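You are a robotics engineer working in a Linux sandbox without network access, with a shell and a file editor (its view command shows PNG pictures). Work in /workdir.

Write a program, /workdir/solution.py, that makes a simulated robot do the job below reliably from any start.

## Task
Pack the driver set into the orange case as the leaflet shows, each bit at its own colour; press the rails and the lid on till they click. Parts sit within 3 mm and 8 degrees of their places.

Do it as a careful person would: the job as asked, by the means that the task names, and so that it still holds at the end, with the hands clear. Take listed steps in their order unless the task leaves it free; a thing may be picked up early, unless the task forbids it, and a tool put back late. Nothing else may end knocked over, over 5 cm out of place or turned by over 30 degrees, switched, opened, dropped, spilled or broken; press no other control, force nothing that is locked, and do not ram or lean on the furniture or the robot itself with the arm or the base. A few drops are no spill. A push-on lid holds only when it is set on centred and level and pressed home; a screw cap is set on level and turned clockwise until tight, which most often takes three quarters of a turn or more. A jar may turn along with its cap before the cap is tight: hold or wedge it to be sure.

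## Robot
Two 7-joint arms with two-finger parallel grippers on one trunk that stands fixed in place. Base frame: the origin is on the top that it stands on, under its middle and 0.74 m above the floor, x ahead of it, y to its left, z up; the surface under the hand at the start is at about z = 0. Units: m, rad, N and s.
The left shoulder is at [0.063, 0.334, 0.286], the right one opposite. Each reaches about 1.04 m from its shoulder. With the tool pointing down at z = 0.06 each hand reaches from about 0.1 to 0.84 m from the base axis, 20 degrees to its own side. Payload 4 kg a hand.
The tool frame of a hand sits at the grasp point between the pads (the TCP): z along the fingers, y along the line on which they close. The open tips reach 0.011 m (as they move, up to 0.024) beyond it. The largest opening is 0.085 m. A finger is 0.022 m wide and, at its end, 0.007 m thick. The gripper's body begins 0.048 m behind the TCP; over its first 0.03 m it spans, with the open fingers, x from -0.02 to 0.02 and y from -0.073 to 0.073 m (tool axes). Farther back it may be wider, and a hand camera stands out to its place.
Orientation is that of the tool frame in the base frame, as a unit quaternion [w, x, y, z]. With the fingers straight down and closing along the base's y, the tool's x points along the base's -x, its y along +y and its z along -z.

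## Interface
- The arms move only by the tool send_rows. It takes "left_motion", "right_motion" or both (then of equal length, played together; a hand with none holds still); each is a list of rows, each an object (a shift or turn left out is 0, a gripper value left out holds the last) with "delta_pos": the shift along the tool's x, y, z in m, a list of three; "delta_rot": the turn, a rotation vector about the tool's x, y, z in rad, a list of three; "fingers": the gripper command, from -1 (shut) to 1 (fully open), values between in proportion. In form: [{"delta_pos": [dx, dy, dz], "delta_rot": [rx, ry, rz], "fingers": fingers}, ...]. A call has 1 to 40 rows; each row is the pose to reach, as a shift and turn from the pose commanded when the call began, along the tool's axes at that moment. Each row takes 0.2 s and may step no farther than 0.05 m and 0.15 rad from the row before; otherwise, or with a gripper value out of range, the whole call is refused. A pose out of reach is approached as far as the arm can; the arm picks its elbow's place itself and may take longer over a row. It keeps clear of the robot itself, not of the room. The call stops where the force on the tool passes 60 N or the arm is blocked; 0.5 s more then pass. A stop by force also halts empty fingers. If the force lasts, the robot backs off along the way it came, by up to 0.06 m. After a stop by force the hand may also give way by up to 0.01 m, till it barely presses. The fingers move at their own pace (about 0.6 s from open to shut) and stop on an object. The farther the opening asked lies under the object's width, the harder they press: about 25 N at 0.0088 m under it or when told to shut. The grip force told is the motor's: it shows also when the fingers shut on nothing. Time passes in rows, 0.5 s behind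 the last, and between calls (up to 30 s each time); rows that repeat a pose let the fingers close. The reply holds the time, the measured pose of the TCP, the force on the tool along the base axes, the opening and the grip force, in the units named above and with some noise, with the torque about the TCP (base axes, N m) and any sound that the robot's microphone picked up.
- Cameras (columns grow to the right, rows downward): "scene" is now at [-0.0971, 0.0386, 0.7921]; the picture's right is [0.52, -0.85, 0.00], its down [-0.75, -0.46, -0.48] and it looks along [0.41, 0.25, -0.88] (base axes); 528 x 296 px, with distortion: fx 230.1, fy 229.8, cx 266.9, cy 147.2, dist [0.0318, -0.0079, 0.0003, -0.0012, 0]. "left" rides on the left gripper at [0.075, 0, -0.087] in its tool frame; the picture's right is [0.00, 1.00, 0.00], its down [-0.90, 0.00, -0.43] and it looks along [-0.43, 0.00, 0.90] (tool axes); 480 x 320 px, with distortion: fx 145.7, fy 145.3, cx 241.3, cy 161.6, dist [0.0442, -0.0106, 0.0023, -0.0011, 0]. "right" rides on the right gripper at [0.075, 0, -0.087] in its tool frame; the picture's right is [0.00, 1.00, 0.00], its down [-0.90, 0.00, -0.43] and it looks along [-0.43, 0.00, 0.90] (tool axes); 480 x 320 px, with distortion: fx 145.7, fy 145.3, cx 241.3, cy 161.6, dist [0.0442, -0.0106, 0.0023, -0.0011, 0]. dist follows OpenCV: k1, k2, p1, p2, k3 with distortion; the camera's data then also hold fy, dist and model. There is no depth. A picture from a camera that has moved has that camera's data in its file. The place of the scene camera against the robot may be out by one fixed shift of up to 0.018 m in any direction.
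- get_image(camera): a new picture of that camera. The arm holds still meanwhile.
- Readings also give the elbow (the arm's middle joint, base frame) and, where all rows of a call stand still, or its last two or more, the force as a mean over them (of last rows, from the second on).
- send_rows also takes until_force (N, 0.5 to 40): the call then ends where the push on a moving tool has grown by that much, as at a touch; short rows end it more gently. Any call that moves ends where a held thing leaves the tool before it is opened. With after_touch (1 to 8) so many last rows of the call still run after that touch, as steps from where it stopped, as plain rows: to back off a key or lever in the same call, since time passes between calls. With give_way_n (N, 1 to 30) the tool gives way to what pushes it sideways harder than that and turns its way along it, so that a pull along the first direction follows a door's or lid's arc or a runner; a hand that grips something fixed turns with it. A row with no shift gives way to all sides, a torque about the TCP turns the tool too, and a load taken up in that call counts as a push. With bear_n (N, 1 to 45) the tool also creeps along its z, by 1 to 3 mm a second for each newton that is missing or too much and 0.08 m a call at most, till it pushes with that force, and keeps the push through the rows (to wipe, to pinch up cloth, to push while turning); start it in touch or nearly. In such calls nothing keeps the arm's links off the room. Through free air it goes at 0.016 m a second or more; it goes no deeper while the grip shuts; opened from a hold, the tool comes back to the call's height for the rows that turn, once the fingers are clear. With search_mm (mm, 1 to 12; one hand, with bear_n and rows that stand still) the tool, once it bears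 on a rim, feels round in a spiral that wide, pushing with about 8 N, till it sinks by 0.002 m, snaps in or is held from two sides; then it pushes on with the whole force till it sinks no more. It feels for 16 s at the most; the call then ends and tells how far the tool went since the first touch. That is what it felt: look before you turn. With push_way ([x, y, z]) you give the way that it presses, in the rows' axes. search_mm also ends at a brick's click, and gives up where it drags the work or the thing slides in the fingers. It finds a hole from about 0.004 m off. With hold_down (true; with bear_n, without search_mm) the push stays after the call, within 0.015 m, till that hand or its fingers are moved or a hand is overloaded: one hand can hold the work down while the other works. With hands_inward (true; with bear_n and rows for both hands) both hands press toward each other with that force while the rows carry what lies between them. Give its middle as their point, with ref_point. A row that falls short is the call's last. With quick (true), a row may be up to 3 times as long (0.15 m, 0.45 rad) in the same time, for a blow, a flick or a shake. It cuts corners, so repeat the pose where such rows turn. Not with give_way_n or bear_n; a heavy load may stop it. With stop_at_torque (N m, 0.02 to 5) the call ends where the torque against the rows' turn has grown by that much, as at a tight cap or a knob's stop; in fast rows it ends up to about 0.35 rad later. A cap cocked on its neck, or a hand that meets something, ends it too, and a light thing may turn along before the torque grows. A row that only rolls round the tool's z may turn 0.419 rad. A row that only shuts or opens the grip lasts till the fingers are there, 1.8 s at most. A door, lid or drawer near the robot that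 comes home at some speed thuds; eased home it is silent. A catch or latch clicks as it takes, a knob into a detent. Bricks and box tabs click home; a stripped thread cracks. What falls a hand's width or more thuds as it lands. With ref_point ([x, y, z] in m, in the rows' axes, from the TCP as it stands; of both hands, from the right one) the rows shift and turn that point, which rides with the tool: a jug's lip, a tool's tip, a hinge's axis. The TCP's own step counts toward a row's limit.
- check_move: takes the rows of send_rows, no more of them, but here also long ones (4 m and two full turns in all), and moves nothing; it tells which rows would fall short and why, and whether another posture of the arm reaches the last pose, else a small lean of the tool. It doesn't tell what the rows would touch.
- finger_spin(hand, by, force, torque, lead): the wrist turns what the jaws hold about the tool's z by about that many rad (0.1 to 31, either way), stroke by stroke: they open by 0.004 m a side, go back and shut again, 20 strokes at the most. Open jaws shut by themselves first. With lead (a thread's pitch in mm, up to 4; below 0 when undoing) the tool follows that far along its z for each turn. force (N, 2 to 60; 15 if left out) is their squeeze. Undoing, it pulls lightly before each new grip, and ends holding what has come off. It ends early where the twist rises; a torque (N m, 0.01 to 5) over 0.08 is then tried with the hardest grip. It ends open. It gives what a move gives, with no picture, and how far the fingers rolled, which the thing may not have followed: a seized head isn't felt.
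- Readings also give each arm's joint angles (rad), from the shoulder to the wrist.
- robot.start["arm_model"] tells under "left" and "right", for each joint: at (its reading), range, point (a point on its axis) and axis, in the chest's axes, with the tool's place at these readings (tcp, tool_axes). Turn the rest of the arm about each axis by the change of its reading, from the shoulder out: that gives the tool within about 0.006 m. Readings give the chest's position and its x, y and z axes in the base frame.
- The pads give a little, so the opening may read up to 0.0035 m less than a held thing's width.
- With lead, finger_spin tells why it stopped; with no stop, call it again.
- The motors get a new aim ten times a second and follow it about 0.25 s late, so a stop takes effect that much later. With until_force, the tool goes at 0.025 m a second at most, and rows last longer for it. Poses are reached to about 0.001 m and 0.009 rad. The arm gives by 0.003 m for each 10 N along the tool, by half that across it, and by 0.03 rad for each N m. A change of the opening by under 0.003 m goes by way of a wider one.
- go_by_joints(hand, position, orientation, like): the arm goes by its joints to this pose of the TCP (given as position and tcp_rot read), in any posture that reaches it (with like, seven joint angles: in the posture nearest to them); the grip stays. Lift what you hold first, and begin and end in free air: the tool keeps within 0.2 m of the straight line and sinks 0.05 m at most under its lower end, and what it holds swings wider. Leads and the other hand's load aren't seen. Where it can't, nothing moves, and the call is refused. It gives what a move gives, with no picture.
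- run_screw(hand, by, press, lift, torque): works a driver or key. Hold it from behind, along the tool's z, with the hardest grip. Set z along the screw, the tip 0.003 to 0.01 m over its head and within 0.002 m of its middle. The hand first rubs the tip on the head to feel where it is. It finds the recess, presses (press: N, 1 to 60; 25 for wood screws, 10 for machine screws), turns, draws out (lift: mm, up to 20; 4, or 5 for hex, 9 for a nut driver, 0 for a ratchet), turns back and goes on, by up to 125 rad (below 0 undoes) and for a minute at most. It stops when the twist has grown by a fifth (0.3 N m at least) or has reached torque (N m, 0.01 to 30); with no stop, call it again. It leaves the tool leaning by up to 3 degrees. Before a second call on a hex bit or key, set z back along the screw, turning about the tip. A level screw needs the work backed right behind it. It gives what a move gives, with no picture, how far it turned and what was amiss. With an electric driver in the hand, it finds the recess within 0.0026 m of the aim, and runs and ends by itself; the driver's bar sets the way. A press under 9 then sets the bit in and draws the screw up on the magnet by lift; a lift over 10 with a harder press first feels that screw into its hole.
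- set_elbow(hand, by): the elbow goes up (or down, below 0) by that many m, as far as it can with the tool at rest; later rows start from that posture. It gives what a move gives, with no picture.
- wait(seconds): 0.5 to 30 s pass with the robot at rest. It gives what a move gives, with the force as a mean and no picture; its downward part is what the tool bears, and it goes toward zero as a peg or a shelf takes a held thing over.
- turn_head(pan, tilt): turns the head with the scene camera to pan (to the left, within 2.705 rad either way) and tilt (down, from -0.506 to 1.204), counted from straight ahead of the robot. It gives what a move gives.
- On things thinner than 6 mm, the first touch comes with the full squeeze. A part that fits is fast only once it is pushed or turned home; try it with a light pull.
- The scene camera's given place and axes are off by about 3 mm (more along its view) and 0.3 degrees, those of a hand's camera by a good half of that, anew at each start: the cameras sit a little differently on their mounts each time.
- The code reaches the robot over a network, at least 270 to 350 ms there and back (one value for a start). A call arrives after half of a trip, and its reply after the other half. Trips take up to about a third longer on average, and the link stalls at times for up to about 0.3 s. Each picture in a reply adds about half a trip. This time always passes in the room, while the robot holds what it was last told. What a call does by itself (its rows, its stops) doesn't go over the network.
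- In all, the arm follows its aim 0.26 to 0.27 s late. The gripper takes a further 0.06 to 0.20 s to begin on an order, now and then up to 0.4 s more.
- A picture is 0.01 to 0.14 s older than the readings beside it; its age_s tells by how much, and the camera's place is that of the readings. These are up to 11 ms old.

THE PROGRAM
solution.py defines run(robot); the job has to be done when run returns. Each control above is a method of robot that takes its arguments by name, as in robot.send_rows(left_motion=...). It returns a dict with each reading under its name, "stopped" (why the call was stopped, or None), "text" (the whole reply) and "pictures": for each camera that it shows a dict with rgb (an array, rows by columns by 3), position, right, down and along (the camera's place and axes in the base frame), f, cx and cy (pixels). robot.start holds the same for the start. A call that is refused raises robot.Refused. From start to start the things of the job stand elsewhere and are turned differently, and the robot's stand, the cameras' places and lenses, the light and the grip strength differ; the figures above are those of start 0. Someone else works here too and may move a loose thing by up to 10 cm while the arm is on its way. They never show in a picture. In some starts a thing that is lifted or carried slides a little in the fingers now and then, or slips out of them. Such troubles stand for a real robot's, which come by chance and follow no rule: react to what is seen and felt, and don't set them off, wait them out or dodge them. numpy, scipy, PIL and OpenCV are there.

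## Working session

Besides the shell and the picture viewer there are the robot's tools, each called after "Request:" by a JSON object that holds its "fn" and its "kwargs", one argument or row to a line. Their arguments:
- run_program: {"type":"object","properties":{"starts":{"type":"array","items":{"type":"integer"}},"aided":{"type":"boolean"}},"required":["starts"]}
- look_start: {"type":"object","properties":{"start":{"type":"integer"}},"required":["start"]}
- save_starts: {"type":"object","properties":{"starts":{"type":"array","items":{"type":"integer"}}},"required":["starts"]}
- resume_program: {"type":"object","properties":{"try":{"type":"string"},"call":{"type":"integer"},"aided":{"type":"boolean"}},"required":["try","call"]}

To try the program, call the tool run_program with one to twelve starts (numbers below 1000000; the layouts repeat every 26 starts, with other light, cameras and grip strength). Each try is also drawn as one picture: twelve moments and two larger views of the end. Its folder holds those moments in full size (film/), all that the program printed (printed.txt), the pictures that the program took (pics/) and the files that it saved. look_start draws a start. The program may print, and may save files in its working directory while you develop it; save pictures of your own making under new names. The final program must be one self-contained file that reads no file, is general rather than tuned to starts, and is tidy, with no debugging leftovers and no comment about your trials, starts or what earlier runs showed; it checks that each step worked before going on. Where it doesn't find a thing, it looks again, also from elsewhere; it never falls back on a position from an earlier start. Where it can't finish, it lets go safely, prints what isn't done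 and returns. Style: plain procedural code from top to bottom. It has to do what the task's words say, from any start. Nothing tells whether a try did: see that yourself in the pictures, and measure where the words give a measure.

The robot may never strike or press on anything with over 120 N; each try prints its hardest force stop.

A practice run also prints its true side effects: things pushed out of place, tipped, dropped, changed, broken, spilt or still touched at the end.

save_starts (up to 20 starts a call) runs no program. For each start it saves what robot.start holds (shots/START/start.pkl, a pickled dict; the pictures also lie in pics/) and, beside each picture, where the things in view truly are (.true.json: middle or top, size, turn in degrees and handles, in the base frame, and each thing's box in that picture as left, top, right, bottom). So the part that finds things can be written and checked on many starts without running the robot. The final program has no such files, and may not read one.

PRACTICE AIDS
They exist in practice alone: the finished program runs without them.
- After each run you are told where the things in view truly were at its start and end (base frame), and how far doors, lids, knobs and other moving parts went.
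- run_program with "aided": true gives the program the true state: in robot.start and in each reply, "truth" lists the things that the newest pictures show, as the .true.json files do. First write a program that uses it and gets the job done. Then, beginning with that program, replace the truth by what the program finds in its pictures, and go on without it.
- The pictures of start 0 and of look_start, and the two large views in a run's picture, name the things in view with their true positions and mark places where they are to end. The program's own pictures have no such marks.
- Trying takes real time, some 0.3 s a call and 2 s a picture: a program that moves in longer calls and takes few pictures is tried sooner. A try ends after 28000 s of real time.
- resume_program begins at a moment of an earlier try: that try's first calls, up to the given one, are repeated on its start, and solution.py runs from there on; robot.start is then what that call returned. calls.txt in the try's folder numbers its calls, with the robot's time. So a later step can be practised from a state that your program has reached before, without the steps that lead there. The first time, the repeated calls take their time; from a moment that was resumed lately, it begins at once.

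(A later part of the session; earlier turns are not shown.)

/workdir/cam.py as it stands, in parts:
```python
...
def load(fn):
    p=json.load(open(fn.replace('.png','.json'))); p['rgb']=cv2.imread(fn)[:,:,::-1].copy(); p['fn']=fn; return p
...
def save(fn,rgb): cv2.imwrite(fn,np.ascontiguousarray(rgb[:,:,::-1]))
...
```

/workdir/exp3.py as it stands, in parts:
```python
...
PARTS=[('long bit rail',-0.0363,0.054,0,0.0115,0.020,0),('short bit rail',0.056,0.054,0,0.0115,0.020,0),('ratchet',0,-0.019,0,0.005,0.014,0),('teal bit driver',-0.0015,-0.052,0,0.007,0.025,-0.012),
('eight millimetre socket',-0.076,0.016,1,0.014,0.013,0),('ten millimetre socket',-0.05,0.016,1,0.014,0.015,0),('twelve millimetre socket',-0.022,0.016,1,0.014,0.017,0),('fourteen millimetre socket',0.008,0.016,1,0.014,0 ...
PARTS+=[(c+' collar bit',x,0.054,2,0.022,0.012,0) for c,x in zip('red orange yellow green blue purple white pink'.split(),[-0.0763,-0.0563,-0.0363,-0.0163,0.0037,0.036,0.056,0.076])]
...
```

View /workdir/tmp/a.png

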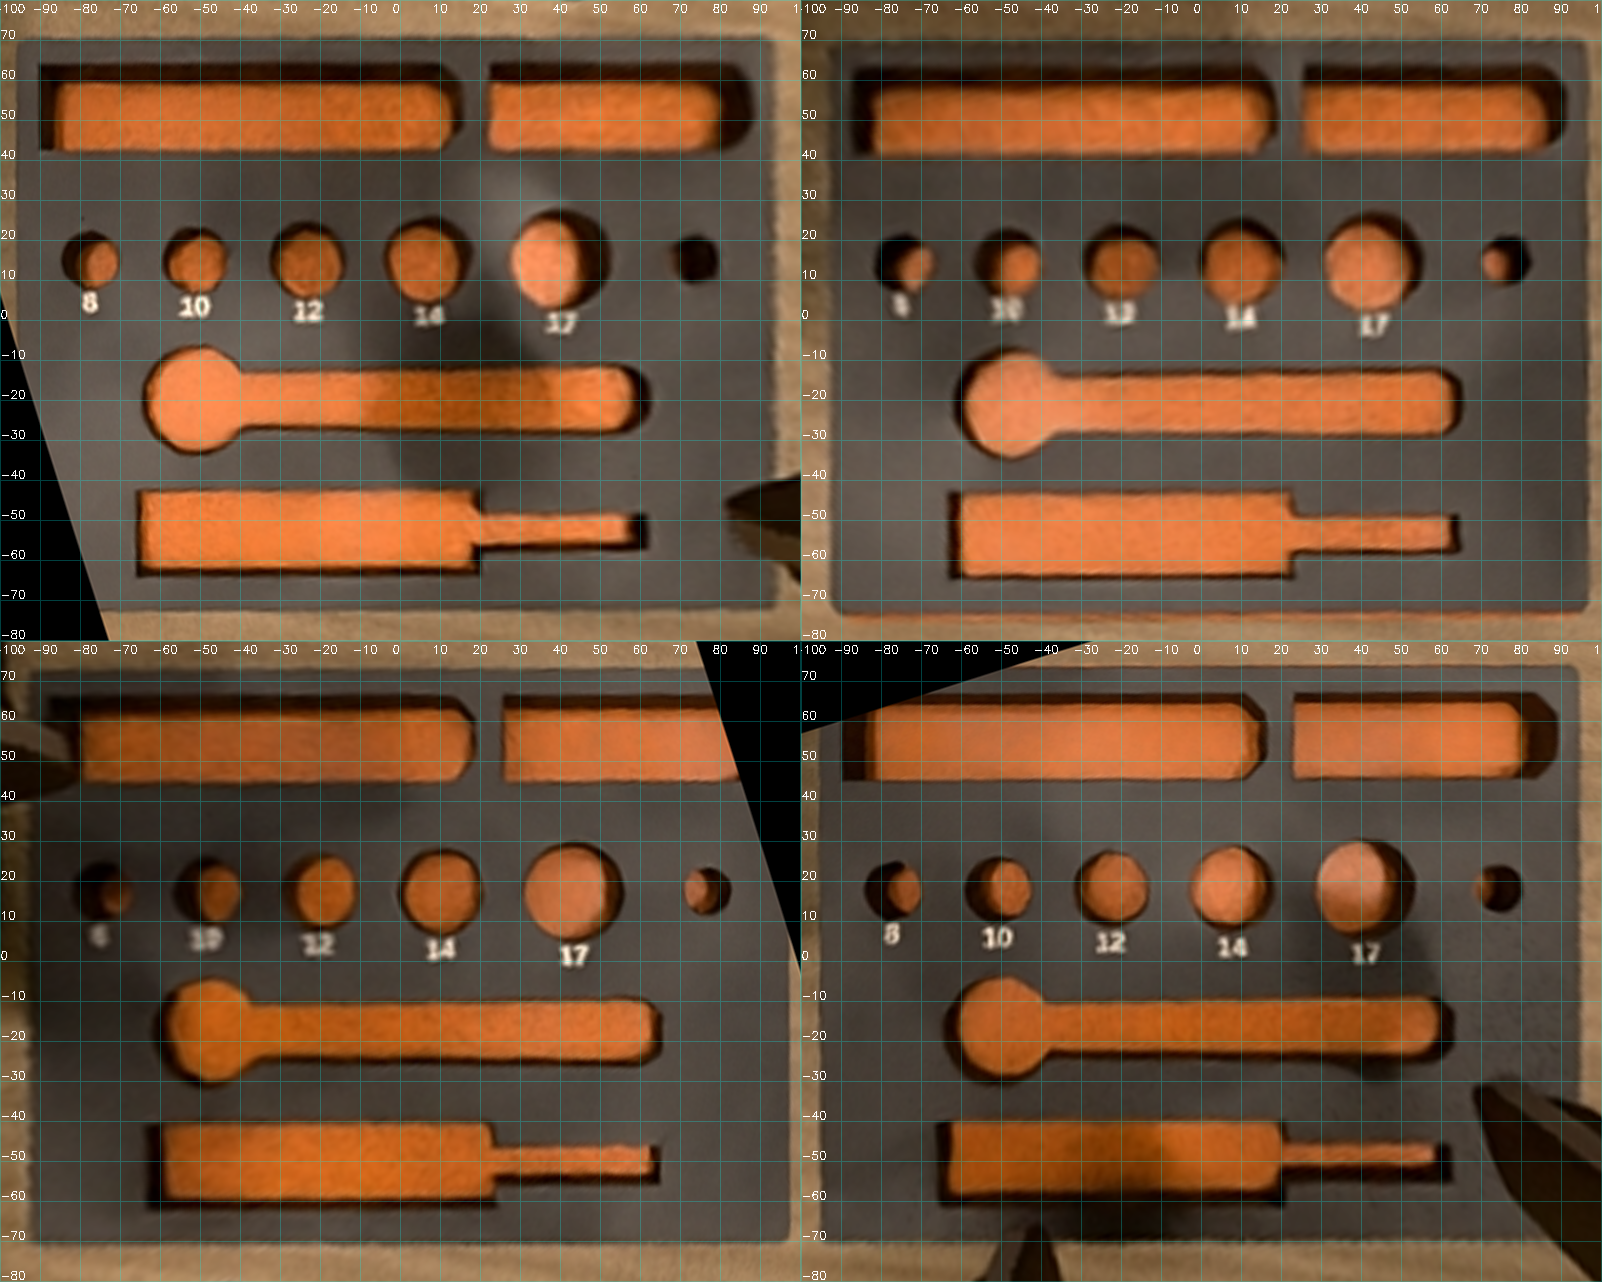

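```bash
cd /workdir; sed -i 's/EXTX/0.074/; s/0.016,1,0.019,0.013/0.016,1,0.016,0.013/' exp3.py; cat lib1.py lib2.py exp3.py > solution.py
```

```text
(no output)
```

Request:
{"fn": "run_program", "kwargs": {
  "starts": [1,6,12,13,15,17,18,2],
  "aided": true
}}

```text
start 1: the program ran to its end; ended at 448 s after 226 calls; force stops 0; side effects: none; picture: runs/009_start1/film.png
truly, at the start (base frame, m): orange driver case middle [0.33, 0.184, 0.01], turned -95.0 degrees; red collar bit middle [0.454, -0.181, 0.033], turned -99.0 degrees; orange collar bit middle [0.465, -0.104, 0.033], turned -99.0 degrees; yellow collar bit middle [0.446, -0.232, 0.033], turned -99.0 degrees; green collar bit middle [0.473, -0.052, 0.033], turned -99.0 degrees; blue collar bit middle [0.461, -0.129, 0.033], turned -99.0 degrees; purple collar bit middle [0.45, -0.207, 0.033], turned -99.0 degrees; white collar bit middle [0.469, -0.078, 0.033], turned -99.0 degrees; pink collar bit middle [0.458, -0.155, 0.033], turned -99.0 degrees; eight millimetre socket middle [0.524, -0.003, 0.014], turned -162.0 degrees; ten millimetre socket middle [0.388, -0.201, 0.014], turned 67.0 degrees; twelve millimetre socket middle [0.48, 0.152, 0.014], turned -29.0 degrees; fourteen millimetre socket middle [0.214, -0.225, 0.014], turned -71.0 degrees; seventeen millimetre socket middle [0.213, -0.11, 0.014], turned 1.0 degrees; extension bar middle [0.259, -0.113, 0.027], turned -77.0 degrees; ratchet middle [0.189, 0.017, 0.012], turned 143.0 degrees
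truly, at the end (base frame, m): orange driver case middle [0.329, 0.182, 0.01], turned -95.0 degrees; purple collar bit middle [0.379, 0.142, 0.045], turned -95.0 degrees; white collar bit middle [0.378, 0.122, 0.045], turned -94.0 degrees; pink collar bit middle [0.376, 0.102, 0.045], turned -95.0 degrees; eight millimetre socket middle [0.351, 0.257, 0.024], turned 103.0 degrees; ten millimetre socket middle [0.349, 0.231, 0.024], turned 123.0 degrees; twelve millimetre socket middle [0.346, 0.204, 0.024], turned -122.0 degrees; fourteen millimetre socket middle [0.344, 0.173, 0.024], turned -16.0 degrees; seventeen millimetre socket middle [0.342, 0.141, 0.024], turned 26.0 degrees; extension bar middle [0.339, 0.108, 0.037], turned -53.0 degrees; ratchet middle [0.31, 0.184, 0.026], turned -95.0 degrees; teal bit driver middle [0.277, 0.189, 0.025], turned -94.0 degrees; short bit rail middle [0.378, 0.122, 0.021], turned -94.0 degrees; leaflet middle [0.612, 0.245, 0.133], turned -88.0 degrees; long beech block middle [0.459, -0.141, 0.009], turned -98.0 degrees

start 6: the program ran to its end; ended at 600 s after 312 calls; force stops 0; side effects: none; picture: runs/009_start6/film.png
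truly, at the start (base frame, m): orange driver case middle [0.375, 0.167, 0.01], turned -88.0 degrees; red collar bit middle [0.425, -0.148, 0.033], turned -89.0 degrees; orange collar bit middle [0.424, -0.07, 0.033], turned -89.0 degrees; yellow collar bit middle [0.427, -0.2, 0.033], turned -89.0 degrees; green collar bit middle [0.422, -0.018, 0.033], turned -89.0 degrees; blue collar bit middle [0.424, -0.096, 0.033], turned -89.0 degrees; purple collar bit middle [0.426, -0.174, 0.033], turned -89.0 degrees; white collar bit middle [0.423, -0.044, 0.033], turned -89.0 degrees; pink collar bit middle [0.425, -0.122, 0.033], turned -89.0 degrees; eight millimetre socket middle [0.348, -0.194, 0.014], turned -144.0 degrees; ten millimetre socket middle [0.287, -0.108, 0.014], turned 144.0 degrees; twelve millimetre socket middle [0.112, 0.039, 0.014], turned 25.0 degrees; fourteen millimetre socket middle [0.267, -0.012, 0.014], turned 1.0 degrees; seventeen millimetre socket middle [0.422, 0.032, 0.014], turned -116.0 degrees; extension bar middle [0.284, -0.155, 0.027], turned -59.0 degrees; ratchet middle [0.089, -0.152, 0.012], turned -168.0 degrees
truly, at the end (base frame, m): orange driver case middle [0.375, 0.167, 0.01], turned -88.0 degrees; red collar bit middle [0.426, 0.245, 0.045], turned -88.0 degrees; orange collar bit middle [0.427, 0.225, 0.045], turned -88.0 degrees; yellow collar bit middle [0.428, 0.205, 0.045], turned -87.0 degrees; green collar bit middle [0.429, 0.185, 0.045], turned -88.0 degrees; blue collar bit middle [0.429, 0.165, 0.045], turned -88.0 degrees; purple collar bit middle [0.43, 0.132, 0.045], turned -88.0 degrees; white collar bit middle [0.431, 0.113, 0.045], turned -88.0 degrees; pink collar bit middle [0.432, 0.092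, 0.045], turned -88.0 degrees; eight millimetre socket middle [0.389, 0.244, 0.024], turned -112.0 degrees; ten millimetre socket middle [0.389, 0.217, 0.024], turned 175.0 degrees; twelve millimetre socket middle [0.112, 0.039, 0.014], turned 25.0 degrees; fourteen millimetre socket middle [0.391, 0.16, 0.024], turned 33.0 degrees; seventeen millimetre socket middle [0.393, 0.127, 0.024], turned -114.0 degrees; extension bar middle [0.394, 0.093, 0.037], turned -27.0 degrees; ratchet middle [0.357, 0.166, 0.026], turned -88.0 degrees

start 12: the program ran to its end; ended at 457 s after 241 calls; force stops 0; side effects: none; picture: runs/009_start12/film.png
truly, at the start (base frame, m): orange driver case middle [0.405, 0.152, 0.01], turned -99.0 degrees; red collar bit middle [0.442, -0.126, 0.033], turned -93.0 degrees; orange collar bit middle [0.446, -0.048, 0.033], turned -93.0 degrees; yellow collar bit middle [0.44, -0.178, 0.033], turned -93.0 degrees; green collar bit middle [0.448, 0.004, 0.033], turned -93.0 degrees; blue collar bit middle [0.445, -0.074, 0.033], turned -93.0 degrees; purple collar bit middle [0.441, -0.152, 0.033], turned -93.0 degrees; white collar bit middle [0.447, -0.022, 0.033], turned -93.0 degrees; pink collar bit middle [0.443, -0.1, 0.033], turned -93.0 degrees; eight millimetre socket middle [0.327, -0.064, 0.014], turned -161.0 degrees; ten millimetre socket middle [0.245, -0.04, 0.014], turned 105.0 degrees; twelve millimetre socket middle [0.283, -0.284, 0.014], turned -56.0 degrees; fourteen millimetre socket middle [0.213, -0.125, 0.014], turned -146.0 degrees; seventeen millimetre socket middle [0.373, -0.113, 0.014], turned -95.0 degrees; extension bar middle [0.29, -0.137, 0.027], turned -86.0 degrees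; ratchet middle [0.1, 0.06, 0.012], turned 83.0 degrees
truly, at the end (base frame, m): orange driver case middle [0.405, 0.152, 0.01], turned -99.0 degrees; red collar bit middle [0.47, 0.219, 0.045], turned -98.0 degrees; orange collar bit middle [0.467, 0.199, 0.045], turned -98.0 degrees; yellow collar bit middle [0.464, 0.18, 0.045], turned -98.0 degrees; green collar bit middle [0.461, 0.16, 0.045], turned -73.0 degrees; blue collar bit middle [0.457, 0.14, 0.045], turned -98.0 degrees; white collar bit middle [0.447, -0.021, 0.033], turned -93.0 degrees; pink collar bit middle [0.443, -0.099, 0.033], turned -93.0 degrees; eight millimetre socket middle [0.432, 0.225, 0.024], turned -143.0 degrees; ten millimetre socket middle [0.428, 0.199, 0.024], turned 95.0 degrees; twelve millimetre socket middle [0.424, 0.171, 0.024], turned -5.0 degrees; fourteen millimetre socket middle [0.42, 0.142, 0.024], turned -100.0 degrees; seventeen millimetre socket middle [0.415, 0.109, 0.024], turned -79.0 degrees; ratchet middle [0.1, 0.06, 0.012], turned 83.0 degrees; teal bit driver middle [0.354, 0.162, 0.025], turned -99.0 degrees; long bit rail middle [0.464, 0.18, 0.021], turned -99.0 degrees

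start 13: the program ran to its end; ended at 495 s after 246 calls; force stops 0; side effects: none; picture: runs/009_start13/film.png
truly, at the start (base frame, m): orange driver case middle [0.365, 0.145, 0.01], turned -89.0 degrees; red collar bit middle [0.506, -0.155, 0.033], turned -79.0 degrees; orange collar bit middle [0.491, -0.079, 0.033], turned -79.0 degrees; yellow collar bit middle [0.515, -0.206, 0.033], turned -79.0 degrees; green collar bit middle [0.481, -0.028, 0.033], turned -79.0 degrees; blue collar bit middle [0.496, -0.104, 0.033], turned -79.0 degrees; purple collar bit middle [0.51, -0.181, 0.033], turned -79.0 degrees; white collar bit middle [0.486, -0.053, 0.033], turned -79.0 degrees; pink collar bit middle [0.501, -0.13, 0.033], turned -79.0 degrees; eight millimetre socket middle [0.303, -0.306, 0.014], turned 52.0 degrees; ten millimetre socket middle [0.355, -0.074, 0.014], turned 88.0 degrees; twelve millimetre socket middle [0.44, -0.309, 0.014], turned -46.0 degrees; fourteen millimetre socket middle [0.271, -0.175, 0.014], turned -78.0 degrees; seventeen millimetre socket middle [0.145, -0.015, 0.014], turned 144.0 degrees; extension bar middle [0.307, -0.222, 0.027], turned -118.0 degrees; ratchet middle [0.412, -0.086, 0.012], turned -105.0 degrees
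truly, at the end (base frame, m): orange driver case middle [0.365, 0.145, 0.01], turned -89.0 degrees; red collar bit middle [0.418, 0.222, 0.045], turned -89.0 degrees; orange collar bit middle [0.418, 0.202, 0.045], turned -89.0 degrees; yellow collar bit middle [0.418, 0.182, 0.045], turned -89.0 degrees; green collar bit middle [0.418, 0.162, 0.045], turned -89.0 degrees; blue collar bit middle [0.42, 0.142, 0.045], turned -89.0 degrees; eight millimetre socket middle [0.379, 0.221, 0.024], turned 114.0 degrees; ten millimetre socket middle [0.38, 0.195, 0.024], turned 119.0 degrees; twelve millimetre socket middle [0.381, 0.167, 0.024], turned 15.0 degrees; fourteen millimetre socket middle [0.381, 0.137, 0.024], turned -46.0 degrees; seventeen millimetre socket middle [0.145, -0.015, 0.014], turned 144.0 degrees; ratchet middle [0.347, 0.145, 0.026], turned -89.0 degrees; teal bit driver middle [0.313, 0.146, 0.025], turned -89.0 degrees; long bit rail middle [0.418, 0.182, 0.021], turned -89.0 degrees; clear case lid middle [0.305, 0.412, 0.046], turned 129.0 degrees; leaflet middle [0.575, 0.227, 0.133], turned -88.0 degrees

start 15: the program ran to its end; ended at 596 s after 316 calls; force stops 0; side effects: none; picture: runs/009_start15/film.png
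truly, at the start (base frame, m): orange driver case middle [0.319, 0.232, 0.01], turned -82.0 degrees; red collar bit middle [0.388, -0.109, 0.033], turned -87.0 degrees; orange collar bit middle [0.384, -0.031, 0.033], turned -87.0 degrees; yellow collar bit middle [0.391, -0.161, 0.033], turned -87.0 degrees; green collar bit middle [0.382, 0.021, 0.033], turned -87.0 degrees; blue collar bit middle [0.386, -0.057, 0.033], turned -87.0 degrees; purple collar bit middle [0.39, -0.135, 0.033], turned -87.0 degrees; white collar bit middle [0.383, -0.005, 0.033], turned -87.0 degrees; pink collar bit middle [0.387, -0.083, 0.033], turned -87.0 degrees; eight millimetre socket middle [0.23, -0.087, 0.014], turned 13.0 degrees; ten millimetre socket middle [0.183, -0.017, 0.014], turned -38.0 degrees; twelve millimetre socket middle [0.554, -0.113, 0.014], turned -31.0 degrees; fourteen millimetre socket middle [0.371, -0.237, 0.014], turned -79.0 degrees; seventeen millimetre socket middle [0.1, 0.186, 0.014], turned 88.0 degrees; ratchet middle [0.324, -0.03, 0.012], turned -89.0 degrees; teal bit driver middle [0.241, 0.033, 0.011], turned -82.0 degrees
truly, at the end (base frame, m): orange driver case middle [0.308, 0.236, 0.01], turned -82.0 degrees; red collar bit middle [0.351, 0.319, 0.045], turned -82.0 degrees; orange collar bit middle [0.354, 0.299, 0.045], turned -83.0 degrees; yellow collar bit middle [0.356, 0.28, 0.045], turned -82.0 degrees; green collar bit middle [0.359, 0.259, 0.045], turned -82.0 degrees; blue collar bit middle [0.362, 0.239, 0.045], turned -82.0 degrees; purple collar bit middle [0.366, 0.208, 0.045], turned -82.0 degrees; white collar bit middle [0.369, 0.188, 0.045], turned -82.0 degrees; pink collar bit middle [0.374, 0.169,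 0.045], turned -86.0 degrees; seventeen millimetre socket middle [0.329, 0.198, 0.024], turned 66.0 degrees; ratchet middle [0.29, 0.233, 0.026], turned -82.0 degrees; teal bit driver middle [0.256, 0.23, 0.025], turned -82.0 degrees; long bit rail middle [0.357, 0.279, 0.021], turned -82.0 degrees; short bit rail middle [0.37, 0.188, 0.021], turned -81.0 degrees; clear case lid middle [0.307, 0.469, 0.046], turned 80.0 degrees; leaflet middle [0.584, 0.23, 0.133], turned -87.0 degrees

start 17: the program ran to its end; ended at 525 s after 287 calls; force stops 0; side effects: none; picture: runs/009_start17/film.png
truly, at the start (base frame, m): orange driver case middle [0.348, 0.142, 0.01], turned -85.0 degrees; red collar bit middle [0.451, -0.15, 0.033], turned -87.0 degrees; orange collar bit middle [0.447, -0.073, 0.033], turned -87.0 degrees; yellow collar bit middle [0.453, -0.202, 0.033], turned -87.0 degrees; green collar bit middle [0.445, -0.021, 0.033], turned -87.0 degrees; blue collar bit middle [0.448, -0.098, 0.033], turned -87.0 degrees; purple collar bit middle [0.452, -0.176, 0.033], turned -87.0 degrees; white collar bit middle [0.446, -0.047, 0.033], turned -87.0 degrees; pink collar bit middle [0.449, -0.124, 0.033], turned -87.0 degrees; eight millimetre socket middle [0.611, -0.225, 0.014], turned 27.0 degrees; ten millimetre socket middle [0.238, 0.055, 0.014], turned 74.0 degrees; twelve millimetre socket middle [0.295, -0.301, 0.014], turned 64.0 degrees; fourteen millimetre socket middle [0.135, -0.079, 0.014], turned 108.0 degrees; seventeen millimetre socket middle [0.494, 0.052, 0.014], turned 110.0 degrees; extension bar middle [0.236, -0.12, 0.027], turned -70.0 degrees; ratchet middle [0.166, 0.177, 0.012], turned 107.0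 degrees
truly, at the end (base frame, m): orange driver case middle [0.348, 0.145, 0.01], turned -84.0 degrees; orange collar bit middle [0.4, -0.079, 0.006], turned 52.0 degrees; green collar bit middle [0.4, 0.166, 0.045], turned -84.0 degrees; blue collar bit middle [0.402, 0.146, 0.045], turned -84.0 degrees; pink collar bit middle [0.449, -0.077, 0.043], turned -77.0 degrees; seventeen millimetre socket middle [0.368, 0.105, 0.024], turned -155.0 degrees; extension bar middle [0.372, 0.072, 0.037], turned -28.0 degrees; ratchet middle [0.33, 0.143, 0.026], turned -84.0 degrees; teal bit driver middle [0.296, 0.141, 0.025], turned -84.0 degrees; long bit rail middle [0.398, 0.186, 0.021], turned -84.0 degrees; short bit rail middle [0.408, 0.095, 0.021], turned -84.0 degrees; clear case lid middle [0.414, 0.398, 0.046], turned -74.0 degrees; long beech block middle [0.448, -0.11, 0.009], turned -87.0 degrees; leaflet middle [0.63, 0.132, 0.133], turned -91.0 degrees

start 18: the program ran to its end; ended at 214 s after 119 calls; force stops 0; side effects: none; picture: runs/009_start18/film.png
truly, at the start (base frame, m): orange driver case middle [0.383, 0.147, 0.01], turned -91.0 degrees; red collar bit middle [0.447, -0.172, 0.033], turned -104.0 degrees; orange collar bit middle [0.466, -0.096, 0.033], turned -104.0 degrees; yellow collar bit middle [0.435, -0.222, 0.033], turned -104.0 degrees; green collar bit middle [0.479, -0.046, 0.033], turned -104.0 degrees; blue collar bit middle [0.46, -0.122, 0.033], turned -104.0 degrees; purple collar bit middle [0.441, -0.197, 0.033], turned -104.0 degrees; white collar bit middle [0.472, -0.071, 0.033], turned -104.0 degrees; pink collar bit middle [0.454, -0.147, 0.033], turned -104.0 degrees;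 ten millimetre socket middle [0.281, -0.176, 0.014], turned -2.0 degrees; twelve millimetre socket middle [0.36, -0.071, 0.014], turned 55.0 degrees; fourteen millimetre socket middle [0.603, -0.141, 0.014], turned 171.0 degrees; seventeen millimetre socket middle [0.255, 0.259, 0.014], turned 28.0 degrees; extension bar middle [0.36, -0.217, 0.027], turned -125.0 degrees; ratchet middle [0.314, -0.046, 0.012], turned -88.0 degrees; teal bit driver middle [0.138, 0.073, 0.011], turned 118.0 degrees
truly, at the end (base frame, m): orange driver case middle [0.383, 0.147, 0.01], turned -91.0 degrees; eight millimetre socket middle [0.401, 0.222, 0.024], turned -134.0 degrees; ten millimetre socket middle [0.4, 0.197, 0.024], turned 57.0 degrees; twelve millimetre socket middle [0.399, 0.168, 0.024], turned 84.0 degrees; seventeen millimetre socket middle [0.398, 0.105, 0.024], turned -11.0 degrees; extension bar middle [0.397, 0.073, 0.037], turned -96.0 degrees; ratchet middle [0.364, 0.148, 0.026], turned -91.0 degrees; teal bit driver middle [0.138, 0.073, 0.011], turned 118.0 degrees; short bit rail middle [0.107, -0.081, 0.011], turned -52.0 degrees; leaflet middle [0.62, 0.136, 0.133], turned -90.0 degrees; long beech block middle [0.457, -0.134, 0.009], turned -104.0 degrees

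start 2: the program ran to its end; ended at 43 s after 15 calls; force stops 0; side effects: none; picture: runs/009_start2/film.png
truly, at the start (base frame, m): orange driver case middle [0.386, 0.196, 0.01], turned -73.0 degrees; red collar bit middle [0.455, -0.162, 0.033], turned -94.0 degrees; orange collar bit middle [0.461, -0.084, 0.033], turned -94.0 degrees; yellow collar bit middle [0.452, -0.214, 0.033], turned -94.0 degrees; green collar bit middle [0.464, -0.032, 0.033], turned -94.0 degrees; blue collar bit middle [0.459, -0.11, 0.033], turned -94.0 degrees; purple collar bit middle [0.454, -0.188, 0.033], turned -94.0 degrees; white collar bit middle [0.462, -0.058, 0.033], turned -94.0 degrees; pink collar bit middle [0.457, -0.136, 0.033], turned -94.0 degrees; ten millimetre socket middle [0.29, -0.168, 0.014], turned -161.0 degrees; twelve millimetre socket middle [0.29, 0.021, 0.014], turned 173.0 degrees; fourteen millimetre socket middle [0.332, 0.011, 0.014], turned 163.0 degrees; seventeen millimetre socket middle [0.389, -0.023, 0.014], turned -71.0 degrees; ratchet middle [0.204, 0.094, 0.012], turned -174.0 degrees; teal bit driver middle [0.35, -0.091, 0.011], turned 23.0 degrees; long bit rail middle [0.18, 0.337, 0.011], turned 140.0 degrees
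truly, at the end (base frame, m):
```

```bash
cd /workdir; grep real runs/009*/printed.txt; grep -c RESULT runs/009*/printed.txt;  grep -E "LOST|MOVED|Error|Refused" runs/009*/printed.txt | cut -c1-250; cut -c1-200 runs/009_start13/printed.txt | grep -v "changed by as much" | head -120
```

```text
runs/009_start1/printed.txt:real 1797944748.4886823 507.6669981479645
runs/009_start12/printed.txt:real 1797944781.6837404 507.0055809020996
runs/009_start13/printed.txt:real 1797944745.6771085 523.6997315883636
runs/009_start15/printed.txt:real 1797944746.2489533 663.2361686229706
runs/009_start17/printed.txt:real 1797944783.6533048 565.6070182323456
runs/009_start18/printed.txt:real 1797944784.0249248 237.3914110660553
runs/009_start2/printed.txt:real 1797944747.5961876 40.1762330532074
runs/009_start6/printed.txt:real 1797944780.1608405 641.1774101257324
runs/009_start1/printed.txt:12
runs/009_start12/printed.txt:13
runs/009_start13/printed.txt:13
runs/009_start15/printed.txt:17
runs/009_start17/printed.txt:13
runs/009_start18/printed.txt:6
runs/009_start2/printed.txt:0
runs/009_start6/printed.txt:17
runs/009_start15/printed.txt:MOVED
runs/009_start17/printed.txt:LOST {'name': 'twelve millimetre socket', 'centre': [0.276, -0.291, 0.009], 'size': [0.017, 0.017, 0.027], 'yaw': 56.0, 'tilt': 90, 'foot_top_z': [-0.002, 0.019]}
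runs/009_start17/printed.txt:LOST {'name': 'orange collar bit', 'centre': [0.4, -0.079, 0.006], 'size': [0.012, 0.012, 0.05], 'yaw': 52.0, 'tilt': 90, 'foot_top_z': [-0.001, 0.013]}
runs/009_start17/printed.txt:LOST {'name': 'pink collar bit', 'centre': [0.449, -0.077, 0.043], 'size': [0.012, 0.012, 0.05], 'yaw': -77.0, 'tilt': 0, 'foot_top_z': [0.018, 0.068]}
runs/009_start18/printed.txt:MOVED
runs/009_start2/printed.txt:    raise Refused(got["refused"])
runs/009_start2/printed.txt:Refused: it found no way there; nothing moved
long bit rail right
   down 64.5 [0.1755, 0.1316, 0.035] [0.2, -0.5, 0.0] 0.0422 0.0
   shut 66.5 [0.1756, 0.1318, 0.0353] [-0.4, 0.0, 0.1] 0.0197 26.5
   grip [-0.4  0.5 24.3] yaw -180 tilt 0
   carry [-0.1  1.  24.8] yaw -180 tilt 1
   over [-0.2 -0.4 24.8] yaw -180 tilt 1
    > heard: snap
   touch depth 10.2 77.5 [0.4182, 0.1816, 0.0453] [-0.8, -2.4, -2.3] 0.0197 27.0
   bear 10 depth 10.2 79.8 [0.4183, 0.1817, 0.0453] [-4.2, -6.3, 10.0] 0.0197 26.4
   bear 20 depth 10.2 82.0 [0.4183, 0.1817, 0.0453] [-6.3, -9.4, 18.9] 0.0197 27.0
   bear 30 depth 11.6 84.2 [0.4184, 0.1823, 0.0439] [-7.9, -12.7, 29.4] 0.0197 26.3
    > heard: pop
   open 86.4 [0.4183, 0.1827, 0.0451] [-0.2, 0.9, 0.3] 0.0277 0.0
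   RESULT 0.2 -0.4 [0.011, 0.033] 0.0 0 case [0.365, 0.145, 0.01] -89.0
skip short bit rail
ratchet right
   down 97.5 [0.4121, -0.0856, 0.0288] [0.7, 0.9, -0.2] 0.036 0.0
   shut 98.9 [0.4121, -0.0856, 0.029] [0.5, 0.1, -0.2] 0.0134 27.1
   grip [ 0.5 -0.  17. ] yaw -180 tilt 0
   carry [ 0.7  0.4 17.3] yaw -180 tilt 0
   over [ 0.9  0.1 17.7] yaw -180 tilt 0
   touch depth 4.9 109.0 [0.3462, 0.145, 0.0441] [-0.1, -1.2, 0.8] 0.0134 26.7
   open 110.3 [0.3461, 0.145, 0.044] [-0.7, 0.1, 0.6] 0.0216 0.1
   RESULT 0.7 -0.0 [0.014, 0.037] 0.0 0 case [0.365, 0.145, 0.01] -89.0
teal bit driver right
   down 128.3 [0.2411, -0.0429, 0.0309] [0.5, -0.1, -0.1] 0.047 0.0
   shut 130.3 [0.2408, -0.0433, 0.0307] [-0.2, 0.2, 1.0] 0.0251 26.8
   grip [12.4 -0.1 19.7] yaw -180 tilt 0
   carry [12.3  0.1 20.3] yaw -180 tilt 0
   over [12.5  0.2 19.5] yaw 180 tilt 0
   touch depth 6.3 147.8 [0.3129, 0.1579, 0.0447] [0.1, -1.2, 0.9] 0.0251 27.1
   open 149.1 [0.312, 0.158, 0.0447] [-2.7, -0.5, -0.2] 0.0329 0.1
   RESULT -0.4 0.0 [0.014, 0.036] 0.0 0 case [0.365, 0.145, 0.01] -89.0
eight millimetre socket left
   down 181.8 [0.3031, -0.3063, 0.0374] [-0.2, -0.1, 0.1] 0.0357 0.0
   shut 183.0 [0.3032, -0.3063, 0.0382] [0.0, 0.4, -0.1] 0.0128 26.8
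   grip [-0.   0.4 24.2] yaw 22 tilt 0
   carry [ 0.1 -0.4 24.1] yaw 22 tilt 0
   over [-0.4 -0.5 24.4] yaw 22 tilt 0
   touch depth 10.1 195.8 [0.3798, 0.2209, 0.0479] [-0.2, 0.7, -0.2] 0.0128 26.3
   open 197.2 [0.3799, 0.2208, 0.0479] [-0.1, 0.2, -0.3] 0.0203 0.1
   RESULT 0.3 -0.7 [0.01, 0.037] 203.0 0 case [0.365, 0.145, 0.01] -89.0
ten millimetre socket left
   down 208.0 [0.3544, -0.0733, 0.0372] [-0.8, 0.3, 0.4] 0.0365 0.2
   shut 209.5 [0.3545, -0.0735, 0.0377] [-0.5, -0.5, -0.7] 0.0148 26.7
   grip [ 0.6  0.2 23.7] yaw 28 tilt 0
   carry [ 0.3 -0.1 24.4] yaw 28 tilt 0
   over [ 0.9 -0.3 23.8] yaw 28 tilt 0
   touch depth 10.0 220.1 [0.3803, 0.1955, 0.048] [-0.3, -0.1, 1.0] 0.0148 26.7
   open 221.3 [0.3804, 0.1955, 0.0479] [0.0, -0.4, 0.0] 0.0229 0.0
   RESULT 0.3 -0.1 [0.01, 0.037] 208.0 0 case [0.365, 0.145, 0.01] -89.0
twelve millimetre socket right
   down 251.4 [0.4402, -0.3088, 0.038] [0.5, 0.4, 0.0] 0.0392 0.1
   shut 252.9 [0.4402, -0.3087, 0.0384] [0.4, 0.4, 1.3] 0.0173 26.6
   grip [ 0.3 -0.2 24.4] yaw -76 tilt 1
   carry [ 0.6 -0.7 25. ] yaw -76 tilt 1
   over [ 0.6 -0.7 24.2] yaw -76 tilt 1
   touch depth 9.5 264.5 [0.3807, 0.1674, 0.0485] [-0.2, 0.1, 0.1] 0.0173 26.7
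   open 265.9 [0.3807, 0.1674, 0.0484] [-0.4, -0.4, 0.4] 0.0249 0.0
   RESULT 0.3 0.4 [0.01, 0.037] 104.0 0 case [0.365, 0.145, 0.01] -89.0
fourteen millimetre socket left
   down 298.1 [0.2711, -0.1753, 0.0379] [1.0, -0.2, 0.4] 0.0419 0.0
   shut 300.1 [0.2712, -0.1755, 0.0381] [0.7, 0.8, 0.7] 0.0198 26.9
   grip [-0.3  0.4 24.1] yaw -138 tilt 0
   carry [-0.6  0.4 24.6] yaw -138 tilt 0
   over [ 0.   0.3 24.4] yaw -137 tilt 0
   touch depth 9.9 311.0 [0.3811, 0.1373, 0.0481] [-0.7, -0.1, -0.1] 0.0195 26.6
   open 312.8 [0.3811, 0.1373, 0.048] [-0.6, 0.0, 0.3] 0.0276 0.1
   RESULT 0.3 -0.1 [0.01, 0.037] 43.0 0 case [0.365, 0.145, 0.01] -89.0
skip seventeen millimetre socket
extension bar left
   down 324.9 [0.3069, -0.2224, 0.04] [-0.1, -0.4, -0.1] 0.0355 0.1
   shut 326.1 [0.3068, -0.2221, 0.0396] [0.4, 0.4, -0.5] 0.013 26.8
   grip [-0.2 -0.2 12.6] yaw -178 tilt 0
   carry [ 0.4  0.3 13.2] yaw -178 tilt 0
   over [ 0.4  0.4 11.8] yaw -178 tilt 0
   touch depth 10.4 337.2 [0.3819, 0.0718, 0.0496] [-0.1, -0.6, 1.2] 0.013 26.8
   open 338.4 [0.3819, 0.0719, 0.0495] [-1.0, -0.2, 0.3] 0.0208 0.1
   RESULT -0.7 -0.3 [0.01, 0.064] 2.0 0 case [0.365, 0.145, 0.01] -89.0
red collar bit left
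   down 358.6 [0.5061, -0.1547, 0.046] [-0.6, 0.1, -0.2] 0.0335 0.1
   shut 360.0 [0.5062, -0.1547, 0.0464] [0.6, -0.2, 0.0] 0.0117 26.5
   grip [-0.2 -0.2 13.4] yaw 0 tilt 0
   carry [-1.  -0.1 13.1] yaw 0 tilt 0
   over [-0.8  0.3 12.5] yaw 0 tilt 0
   touch depth 11.5 372.2 [0.4181, 0.2221, 0.0585] [-0.7, -1.4, 0.3] 0.0117 27.0
   open 373.6 [0.4181, 0.2221, 0.0585] [0.3, 0.7, 0.3] 0.0197 0.0
   RESULT 1.2 0.3 [0.021, 0.071] 0.0 0 case [0.365, 0.145, 0.01] -89.0
orange collar bit left
   down 390.5 [0.4908, -0.0788, 0.0458] [-0.6, 0.0, -0.1] 0.0335 0.1
   shut 391.9 [0.4908, -0.0788, 0.0457] [-0.3, -0.2, 0.3] 0.0121 27.0
   grip [ 0.3 -0.2 12.7] yaw 180 tilt 0
   carry [ 0.3  0.4 12.8] yaw 180 tilt 0
   over [ 0.3  0.1 12.4] yaw 180 tilt 0
    > heard: snap
   touch depth 12.4 403.2 [0.4179, 0.2022, 0.0576] [-0.6, 0.6, 1.3] 0.0121 27.1
   open 404.5 [0.418, 0.2021, 0.0576] [0.8, -0.2, 0.2] 0.0193 0.1
   RESULT 0.2 -0.0 [0.02, 0.07] 0.0 0 case [0.365, 0.145, 0.01] -89.0
yellow collar bit right
   down 426.8 [0.5148, -0.2058, 0.0457] [0.9, 0.3, 0.7] 0.0342 0.1
   shut 428.2 [0.5149, -0.2058, 0.0459] [-0.8, -0.5, 0.4] 0.012 26.4
   grip [-0.2  0.1 12.9] yaw 0 tilt 0
   carry [-1.3 -0.3 13.1] yaw 0 tilt 0
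   over [ 0.3 -0.3 12.5] yaw 0 tilt 0
   touch depth 11.9 440.1 [0.4182, 0.1826, 0.0581] [-0.4, 1.0, -1.1] 0.012 26.8
   open 441.8 [0.4182, 0.1826, 0.058] [0.5, 0.5, 0.3] 0.0195 0.0
   RESULT 0.2 -0.4 [0.02, 0.07] 0.0 0 case [0.365, 0.145, 0.01] -89.0
green collar bit right
   down 453.3 [0.4813, -0.027, 0.046] [0.5, 0.1, -0.6] 0.0337 0.0
   shut 454.8 [0.4813, -0.027, 0.0458] [0.7, -0.7, 1.0] 0.012 26.8
   grip [ 0.  -0.3 12.8] yaw 0 tilt 0
   carry [ 0.2 -0.7 12.6] yaw 0 tilt 0
   over [-0.1 -0.4 13. ] yaw 0 tilt 0
   touch depth 12.1 465.5 [0.4183, 0.1621, 0.0579] [0.6, -0.6, 1.0] 0.012 27.1
   open 466.9 [0.4183, 0.1622, 0.0578] [-0.2, 0.7, -0.1] 0.0193 0.0
   RESULT 0.2 -0.7 [0.02, 0.07] 0.0 0 case [0.365, 0.145, 0.01] -89.0
blue collar bit right
   down 478.6 [0.4954, -0.1042, 0.0461] [0.1, 0.0, 0.2] 0.0334 0.0
   shut 480.2 [0.4953, -0.1043, 0.0461] [0.4, 0.1, 0.6] 0.0119 26.5
   grip [ 0.3 -0.2 13.1] yaw 0 tilt 0
```

```bash
cd /workdir; cat > sum9.py <<'E'
import re,sys,glob
for s in sys.argv[1:]:
    print('\n==',s,end='')
    for l in open(f'runs/009_start{s}/printed.txt'):
        l=l.rstrip()
        if not l: continue
        if not l.startswith(' '): print('\n'+l[:16],end=' | '); continue
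        l=l.strip()
        if l.startswith(('grip','carry','over')) and s in('17',): print(re.sub(r'\s+',' ',l),end=' ')
        elif 'depth' in l: print(re.match(r'(.*depth \S+)',l).group(1).replace(' depth',''),end=' ')
        elif 'heard' in l: print(l[8:],end=' ')
        elif l.startswith('RESULT'): print('=>',l[7:l.find('case')],end='')
E
python3 sum9.py 17; python3 sum9.py 1 6 12 15 18 | grep -E "==|rail|search|heard|thud"; cat runs/009*/printed.txt | grep "  >" | sed 's/[0-9.]\+/N/g' | sort | uniq -c | cut -c1-330; tail -20 runs/009_start2/printed.txt | cut -c1-150 | head -8
```

```text
== 17
long bit rail ri | grip [ 0.2 -0.1 24.8] yaw 0 tilt 0 carry [ 0.1 -0.5 25. ] yaw 0 tilt 0 over [-0.1 -0. 24.8] yaw 0 tilt 0  snap touch 9.6 bear 10 9.6 bear 20 9.6 bear 30 9.8 => -0.1 0.4 [0.01, 0.032] 0.0 0 
short bit rail r | grip [ 0.2 -0.2 24.1] yaw 0 tilt 1 carry [-0.2 0. 24.2] yaw 0 tilt 1 over [-0.3 0.3 24.2] yaw 0 tilt 1  snap touch 10.2 bear 10 10.2 bear 20 10.3 bear 30 10.7 => -0.1 0.3 [0.01, 0.032] 0.0 0 
ratchet right | grip [ 0.4 0.5 16.9] yaw 180 tilt 0 carry [ 1.2 0. 17.6] yaw -180 tilt 0 over [ 0.4 0.4 16.9] yaw -180 tilt 0 touch 4.7 => 0.3 -0.1 [0.014, 0.037] 0.0 0 
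teal bit driver  | grip [-11.6 -0. 20. ] yaw 0 tilt 0 carry [-11.3 0.6 19.9] yaw 0 tilt 0 over [-10.5 0. 19.4] yaw 0 tilt 0 touch 5.9 => -1.0 0.0 [0.014, 0.036] 0.0 0 
skip eight milli | 
ten millimetre s | grip [ 0.1 0. 24.2] yaw 164 tilt 0 carry [-0.3 0.4 24.3] yaw 164 tilt 0 over [ 0.2 -0.2 24.4] yaw 164 tilt 0 touch 9.9 => 0.2 0.4 [0.01, 0.037] 164.0 0 
twelve millimetr | grip [-0. 0.2 24.1] yaw 4 tilt 0 
STOP stopped (le | carry [ 3.3 20.4 120.2] yaw -4 tilt 90 over [ 3.6 19.9 55.4] yaw -4 tilt 90 
LOST {'name': 't | 
skip fourteen mi | 
seventeen millim | grip [-0.7 -0.4 24. ] yaw 110 tilt 0 carry [-0.7 0.1 24.7] yaw 109 tilt 0 over [-0.3 0.7 25.1] yaw 109 tilt 0 touch 10.0 => 0.6 0.4 [0.01, 0.037] -71.0 0 
extension bar le | grip [ 0.3 -0.2 13.4] yaw -130 tilt 0 carry [ 0.8 0.9 17.5] yaw -124 tilt 1 over [ 0.7 0.3 18.3] yaw -124 tilt 0 touch 3.8 => 0.7 0.6 [0.01, 0.064] 56.0 0 
red collar bit l | grip [ 0.8 0. 12.5] yaw -180 tilt 0 carry [ 1.5 -0. 12.1] yaw 180 tilt 0 over [ 2.2 -0.3 13.2] yaw 180 tilt 0 touch 1.5 search 12.2 => -0.4 -1.1 [0.02, 0.07] -1.0 0 
orange collar bi | grip [ 0. -0.2 13.1] yaw 0 tilt 0 
STOP stopped (le | carry [ -4.8 -49.2 123.7] yaw 139 tilt 90 over [ -5.3 -48.6 70.6] yaw 139 tilt 90 
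LOST {'name': 'o | 
yellow collar bi | grip [ 0.3 -0.2 12.4] yaw 0 tilt 0 carry [-0. -0. 12.5] yaw 0 tilt 0 over [-0.1 0.3 12. ] yaw 0 tilt 0 touch 12.5 => -0.2 0.1 [0.02, 0.07] 0.0 0 
green collar bit | grip [-0.8 0.3 13.2] yaw 0 tilt 0 carry [-1.1 0.3 12.7] yaw -1 tilt 0 over [-0.9 -0.4 13. ] yaw -1 tilt 0 touch 11.8 => -0.1 0.0 [0.02, 0.07] 0.0 0 
blue collar bit  | grip [-0.2 -0.3 13. ] yaw 180 tilt 0 carry [-0.4 0.2 13.9] yaw 179 tilt 0 over [-0.1 -0.2 12.5] yaw 179 tilt 0 touch 12.2 => -0.0 -0.1 [0.02, 0.07] 0.0 0 
purple collar bi | grip [ 0.2 0.2 12.7] yaw 0 tilt 0 carry [-0.7 -0. 12.4] yaw 0 tilt 0 over [-0.3 0. 12.5] yaw 0 tilt 0 touch 1.3  pop search 11.9 => 0.8 -0.6 [0.021, 0.071] 0.0 0 
white collar bit | grip [-0.4 -0.5 12.8] yaw 180 tilt 0 carry [-0.2 -0. 12.8] yaw 179 tilt 0 over [ 0.2 -0.2 12.9] yaw 179 tilt 0  snap touch 12.0 => -0.0 0.4 [0.02, 0.07] -1.0 0 
pink collar bit  | grip [-0.3 0.1 12.5] yaw -180 tilt 0 
STOP stopped (le | carry [133.4 -15.4 87.6] yaw -173 tilt 0 over [132. -15.9 35.6] yaw -173 tilt 0 
LOST {'name': 'p | 
real 1797944783. | == 1
short bit rail l |  snap touch 11.0 bear 10 11.0 bear 20 11.0 bear 30 11.5  pop => -0.5 0.0 [0.011, 0.033] 0.0 0 
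ratchet left | touch 1.1 search 4.7 => 0.7 -0.0 [0.014, 0.037] 0.0 0 
twelve millimetr | touch 1.3 search 9.9 => -0.1 -0.5 [0.01, 0.037] -27.0 0 
white collar bit | touch 2.0 search 12.9 => -0.5 0.0 [0.02, 0.07] 1.0 0 
== 6
long bit rail ri | touch 1.7  snap search 10.3 bear 10 10.3 bear 20 10.3 bear 30 10.4 => 0.2 0.3 [0.01, 0.032] 0.0 0 
short bit rail r |  snap touch 10.1 bear 10 10.1 bear 20 10.1 bear 30 10.1 => -0.1 0.1 [0.01, 0.032] 0.0 0 
== 12
long bit rail ri | touch 8.8  snap bear 10 9.6 bear 20 9.6 bear 30 9.7 => -0.6 -0.1 [0.01, 0.032] 0.0 0 
blue collar bit  | touch 1.4 search 12.1 => 0.0 -0.8 [0.02, 0.07] 1.0 0 
== 15
long bit rail ri | touch 2.3  snap search 10.2 bear 10 10.2 bear 20 10.2 bear 30 10.2 => -0.6 -0.3 [0.01, 0.032] 0.0 0 
short bit rail r | 
ratchet right | touch 1.4 search 4.8 => 0.3 -0.2 [0.014, 0.037] 0.0 0 
== 18
      4     > heard: pop
     13     > heard: snap
      3     > stopped (left hand): the held thing left the tool; the commanded pose is now the measured one
      5     > stopped in row N (left hand): it sank and bears again, or is held from two sides; the commanded pose is now the measured one
     58     > stopped in row N (left hand): the force on the tool changed by as much as was asked; the commanded pose now lies on the row's line, as far along as the tool got
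      3     > stopped in row N (right hand): it sank and bears again, or is held from two sides; the commanded pose is now the measured one
     33     > stopped in row N (right hand): the force on the tool changed by as much as was asked; the commanded pose now lies on the row's line, as far along as the tool got
      1     > the left tool went since the first touch: [-N, -N, -N]
      1     > the left tool went since the first touch: [-N, -N, N]
      2     > the left tool went since the first touch: [-N, N, N]
      1     > the left tool went since the first touch: [N, N, N]
      1     > the right tool went since the first touch: [-N, -N, -N]
      1     > the right tool went since the first touch: [-N, N, -N]
      1     > the right tool went since the first touch: [N, -N, N]
      1     > the right tool went since the first touch: [N, N, -N]
long bit rail right
Traceback (most recent call last):
  File "solution.py", line 75, in run
    try: init(robot); main(robot)
                      ~~~~^^^^^^^
  File "solution.py", line 131, in main
    gj(robot,h,np.r_[src+0.04*np.array([np.cos(y0),np.sin(y0)])*(src[0]<0.46),0.12],down(y0)); see(robot,h,'look:'+name)
    ~~^^^^^^^^^^^^^^^^^^^^^^^^^^^^^^^^^^^^^^^^^^^^^^^^^^^^^^^^^^^^^^^^^^^^^^^^^^^^^^^^^^^^^^^
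```

```bash
cd /workdir; python3 sum9.py 15 | head -8; cat >> cam.py <<'E'
import pickle
def log(run):
    out=[]
    for tag,st,r in pickle.load(open(f'runs/{run}/out.pkl','rb')):
        h=list(r['pictures'])[0]; p=r['pictures'][h]; p['tag']=tag; p['st']=st; p['hand']=h; p['truth']={t['name']:t for t in r.get('truth',[])}; out.append(p)
    return out
def mont(ims,n):
    ims=list(ims)
    while len(ims)%n: ims.append(np.zeros_like(ims[0]))
    return np.vstack([np.hstack(ims[i:i+n]) for i in range(0,len(ims),n)])
def crop(p,box,s): return cv2.resize(p['rgb'][box[1]:box[3],box[0]:box[2]],None,fx=s,fy=s,interpolation=cv2.INTER_CUBIC)
E
python3 - <<'E'
from cam import *
L=log('009_start15')
print([p['truth']['clear case lid'] for p in L if 'clear case lid' in p['truth']][0])
L=log('009_start6')
ims=[]
for t in ('hover','carry','over'):
    for n in ('long bit','ratchet','teal','ten mil','extension','blue','white'):
        ims.append(crop([p for p in L if p['tag'].startswith(t+':'+n)][0],(200,110,284,230),3.3))
save('tmp/a.png',mont(ims,7))
E
```

```text
== 15
long bit rail ri | touch 2.3  snap search 10.2 bear 10 10.2 bear 20 10.2 bear 30 10.2 => -0.6 -0.3 [0.01, 0.032] 0.0 0 
short bit rail r | 
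MOVED | touch 4.4  snap bear 10 10.0 bear 20 10.0 bear 30 10.1 => 0.0 -0.3 [0.01, 0.032] 0.0 0 
ratchet right | touch 1.4 search 4.8 => 0.3 -0.2 [0.014, 0.037] 0.0 0 
teal bit driver  | touch 5.8 => 0.2 -0.3 [0.014, 0.036] 0.0 0 
eight millimetre | touch 9.7 => 0.4 -0.3 [0.01, 0.037] 103.0 0 
{'name': 'clear case lid', 'centre': [0.307, 0.469, 0.046], 'size': [0.196, 0.15, 0.091], 'yaw': 80.0, 'tilt': 0, 'foot_top_z': [0.0, 0.091]}
```

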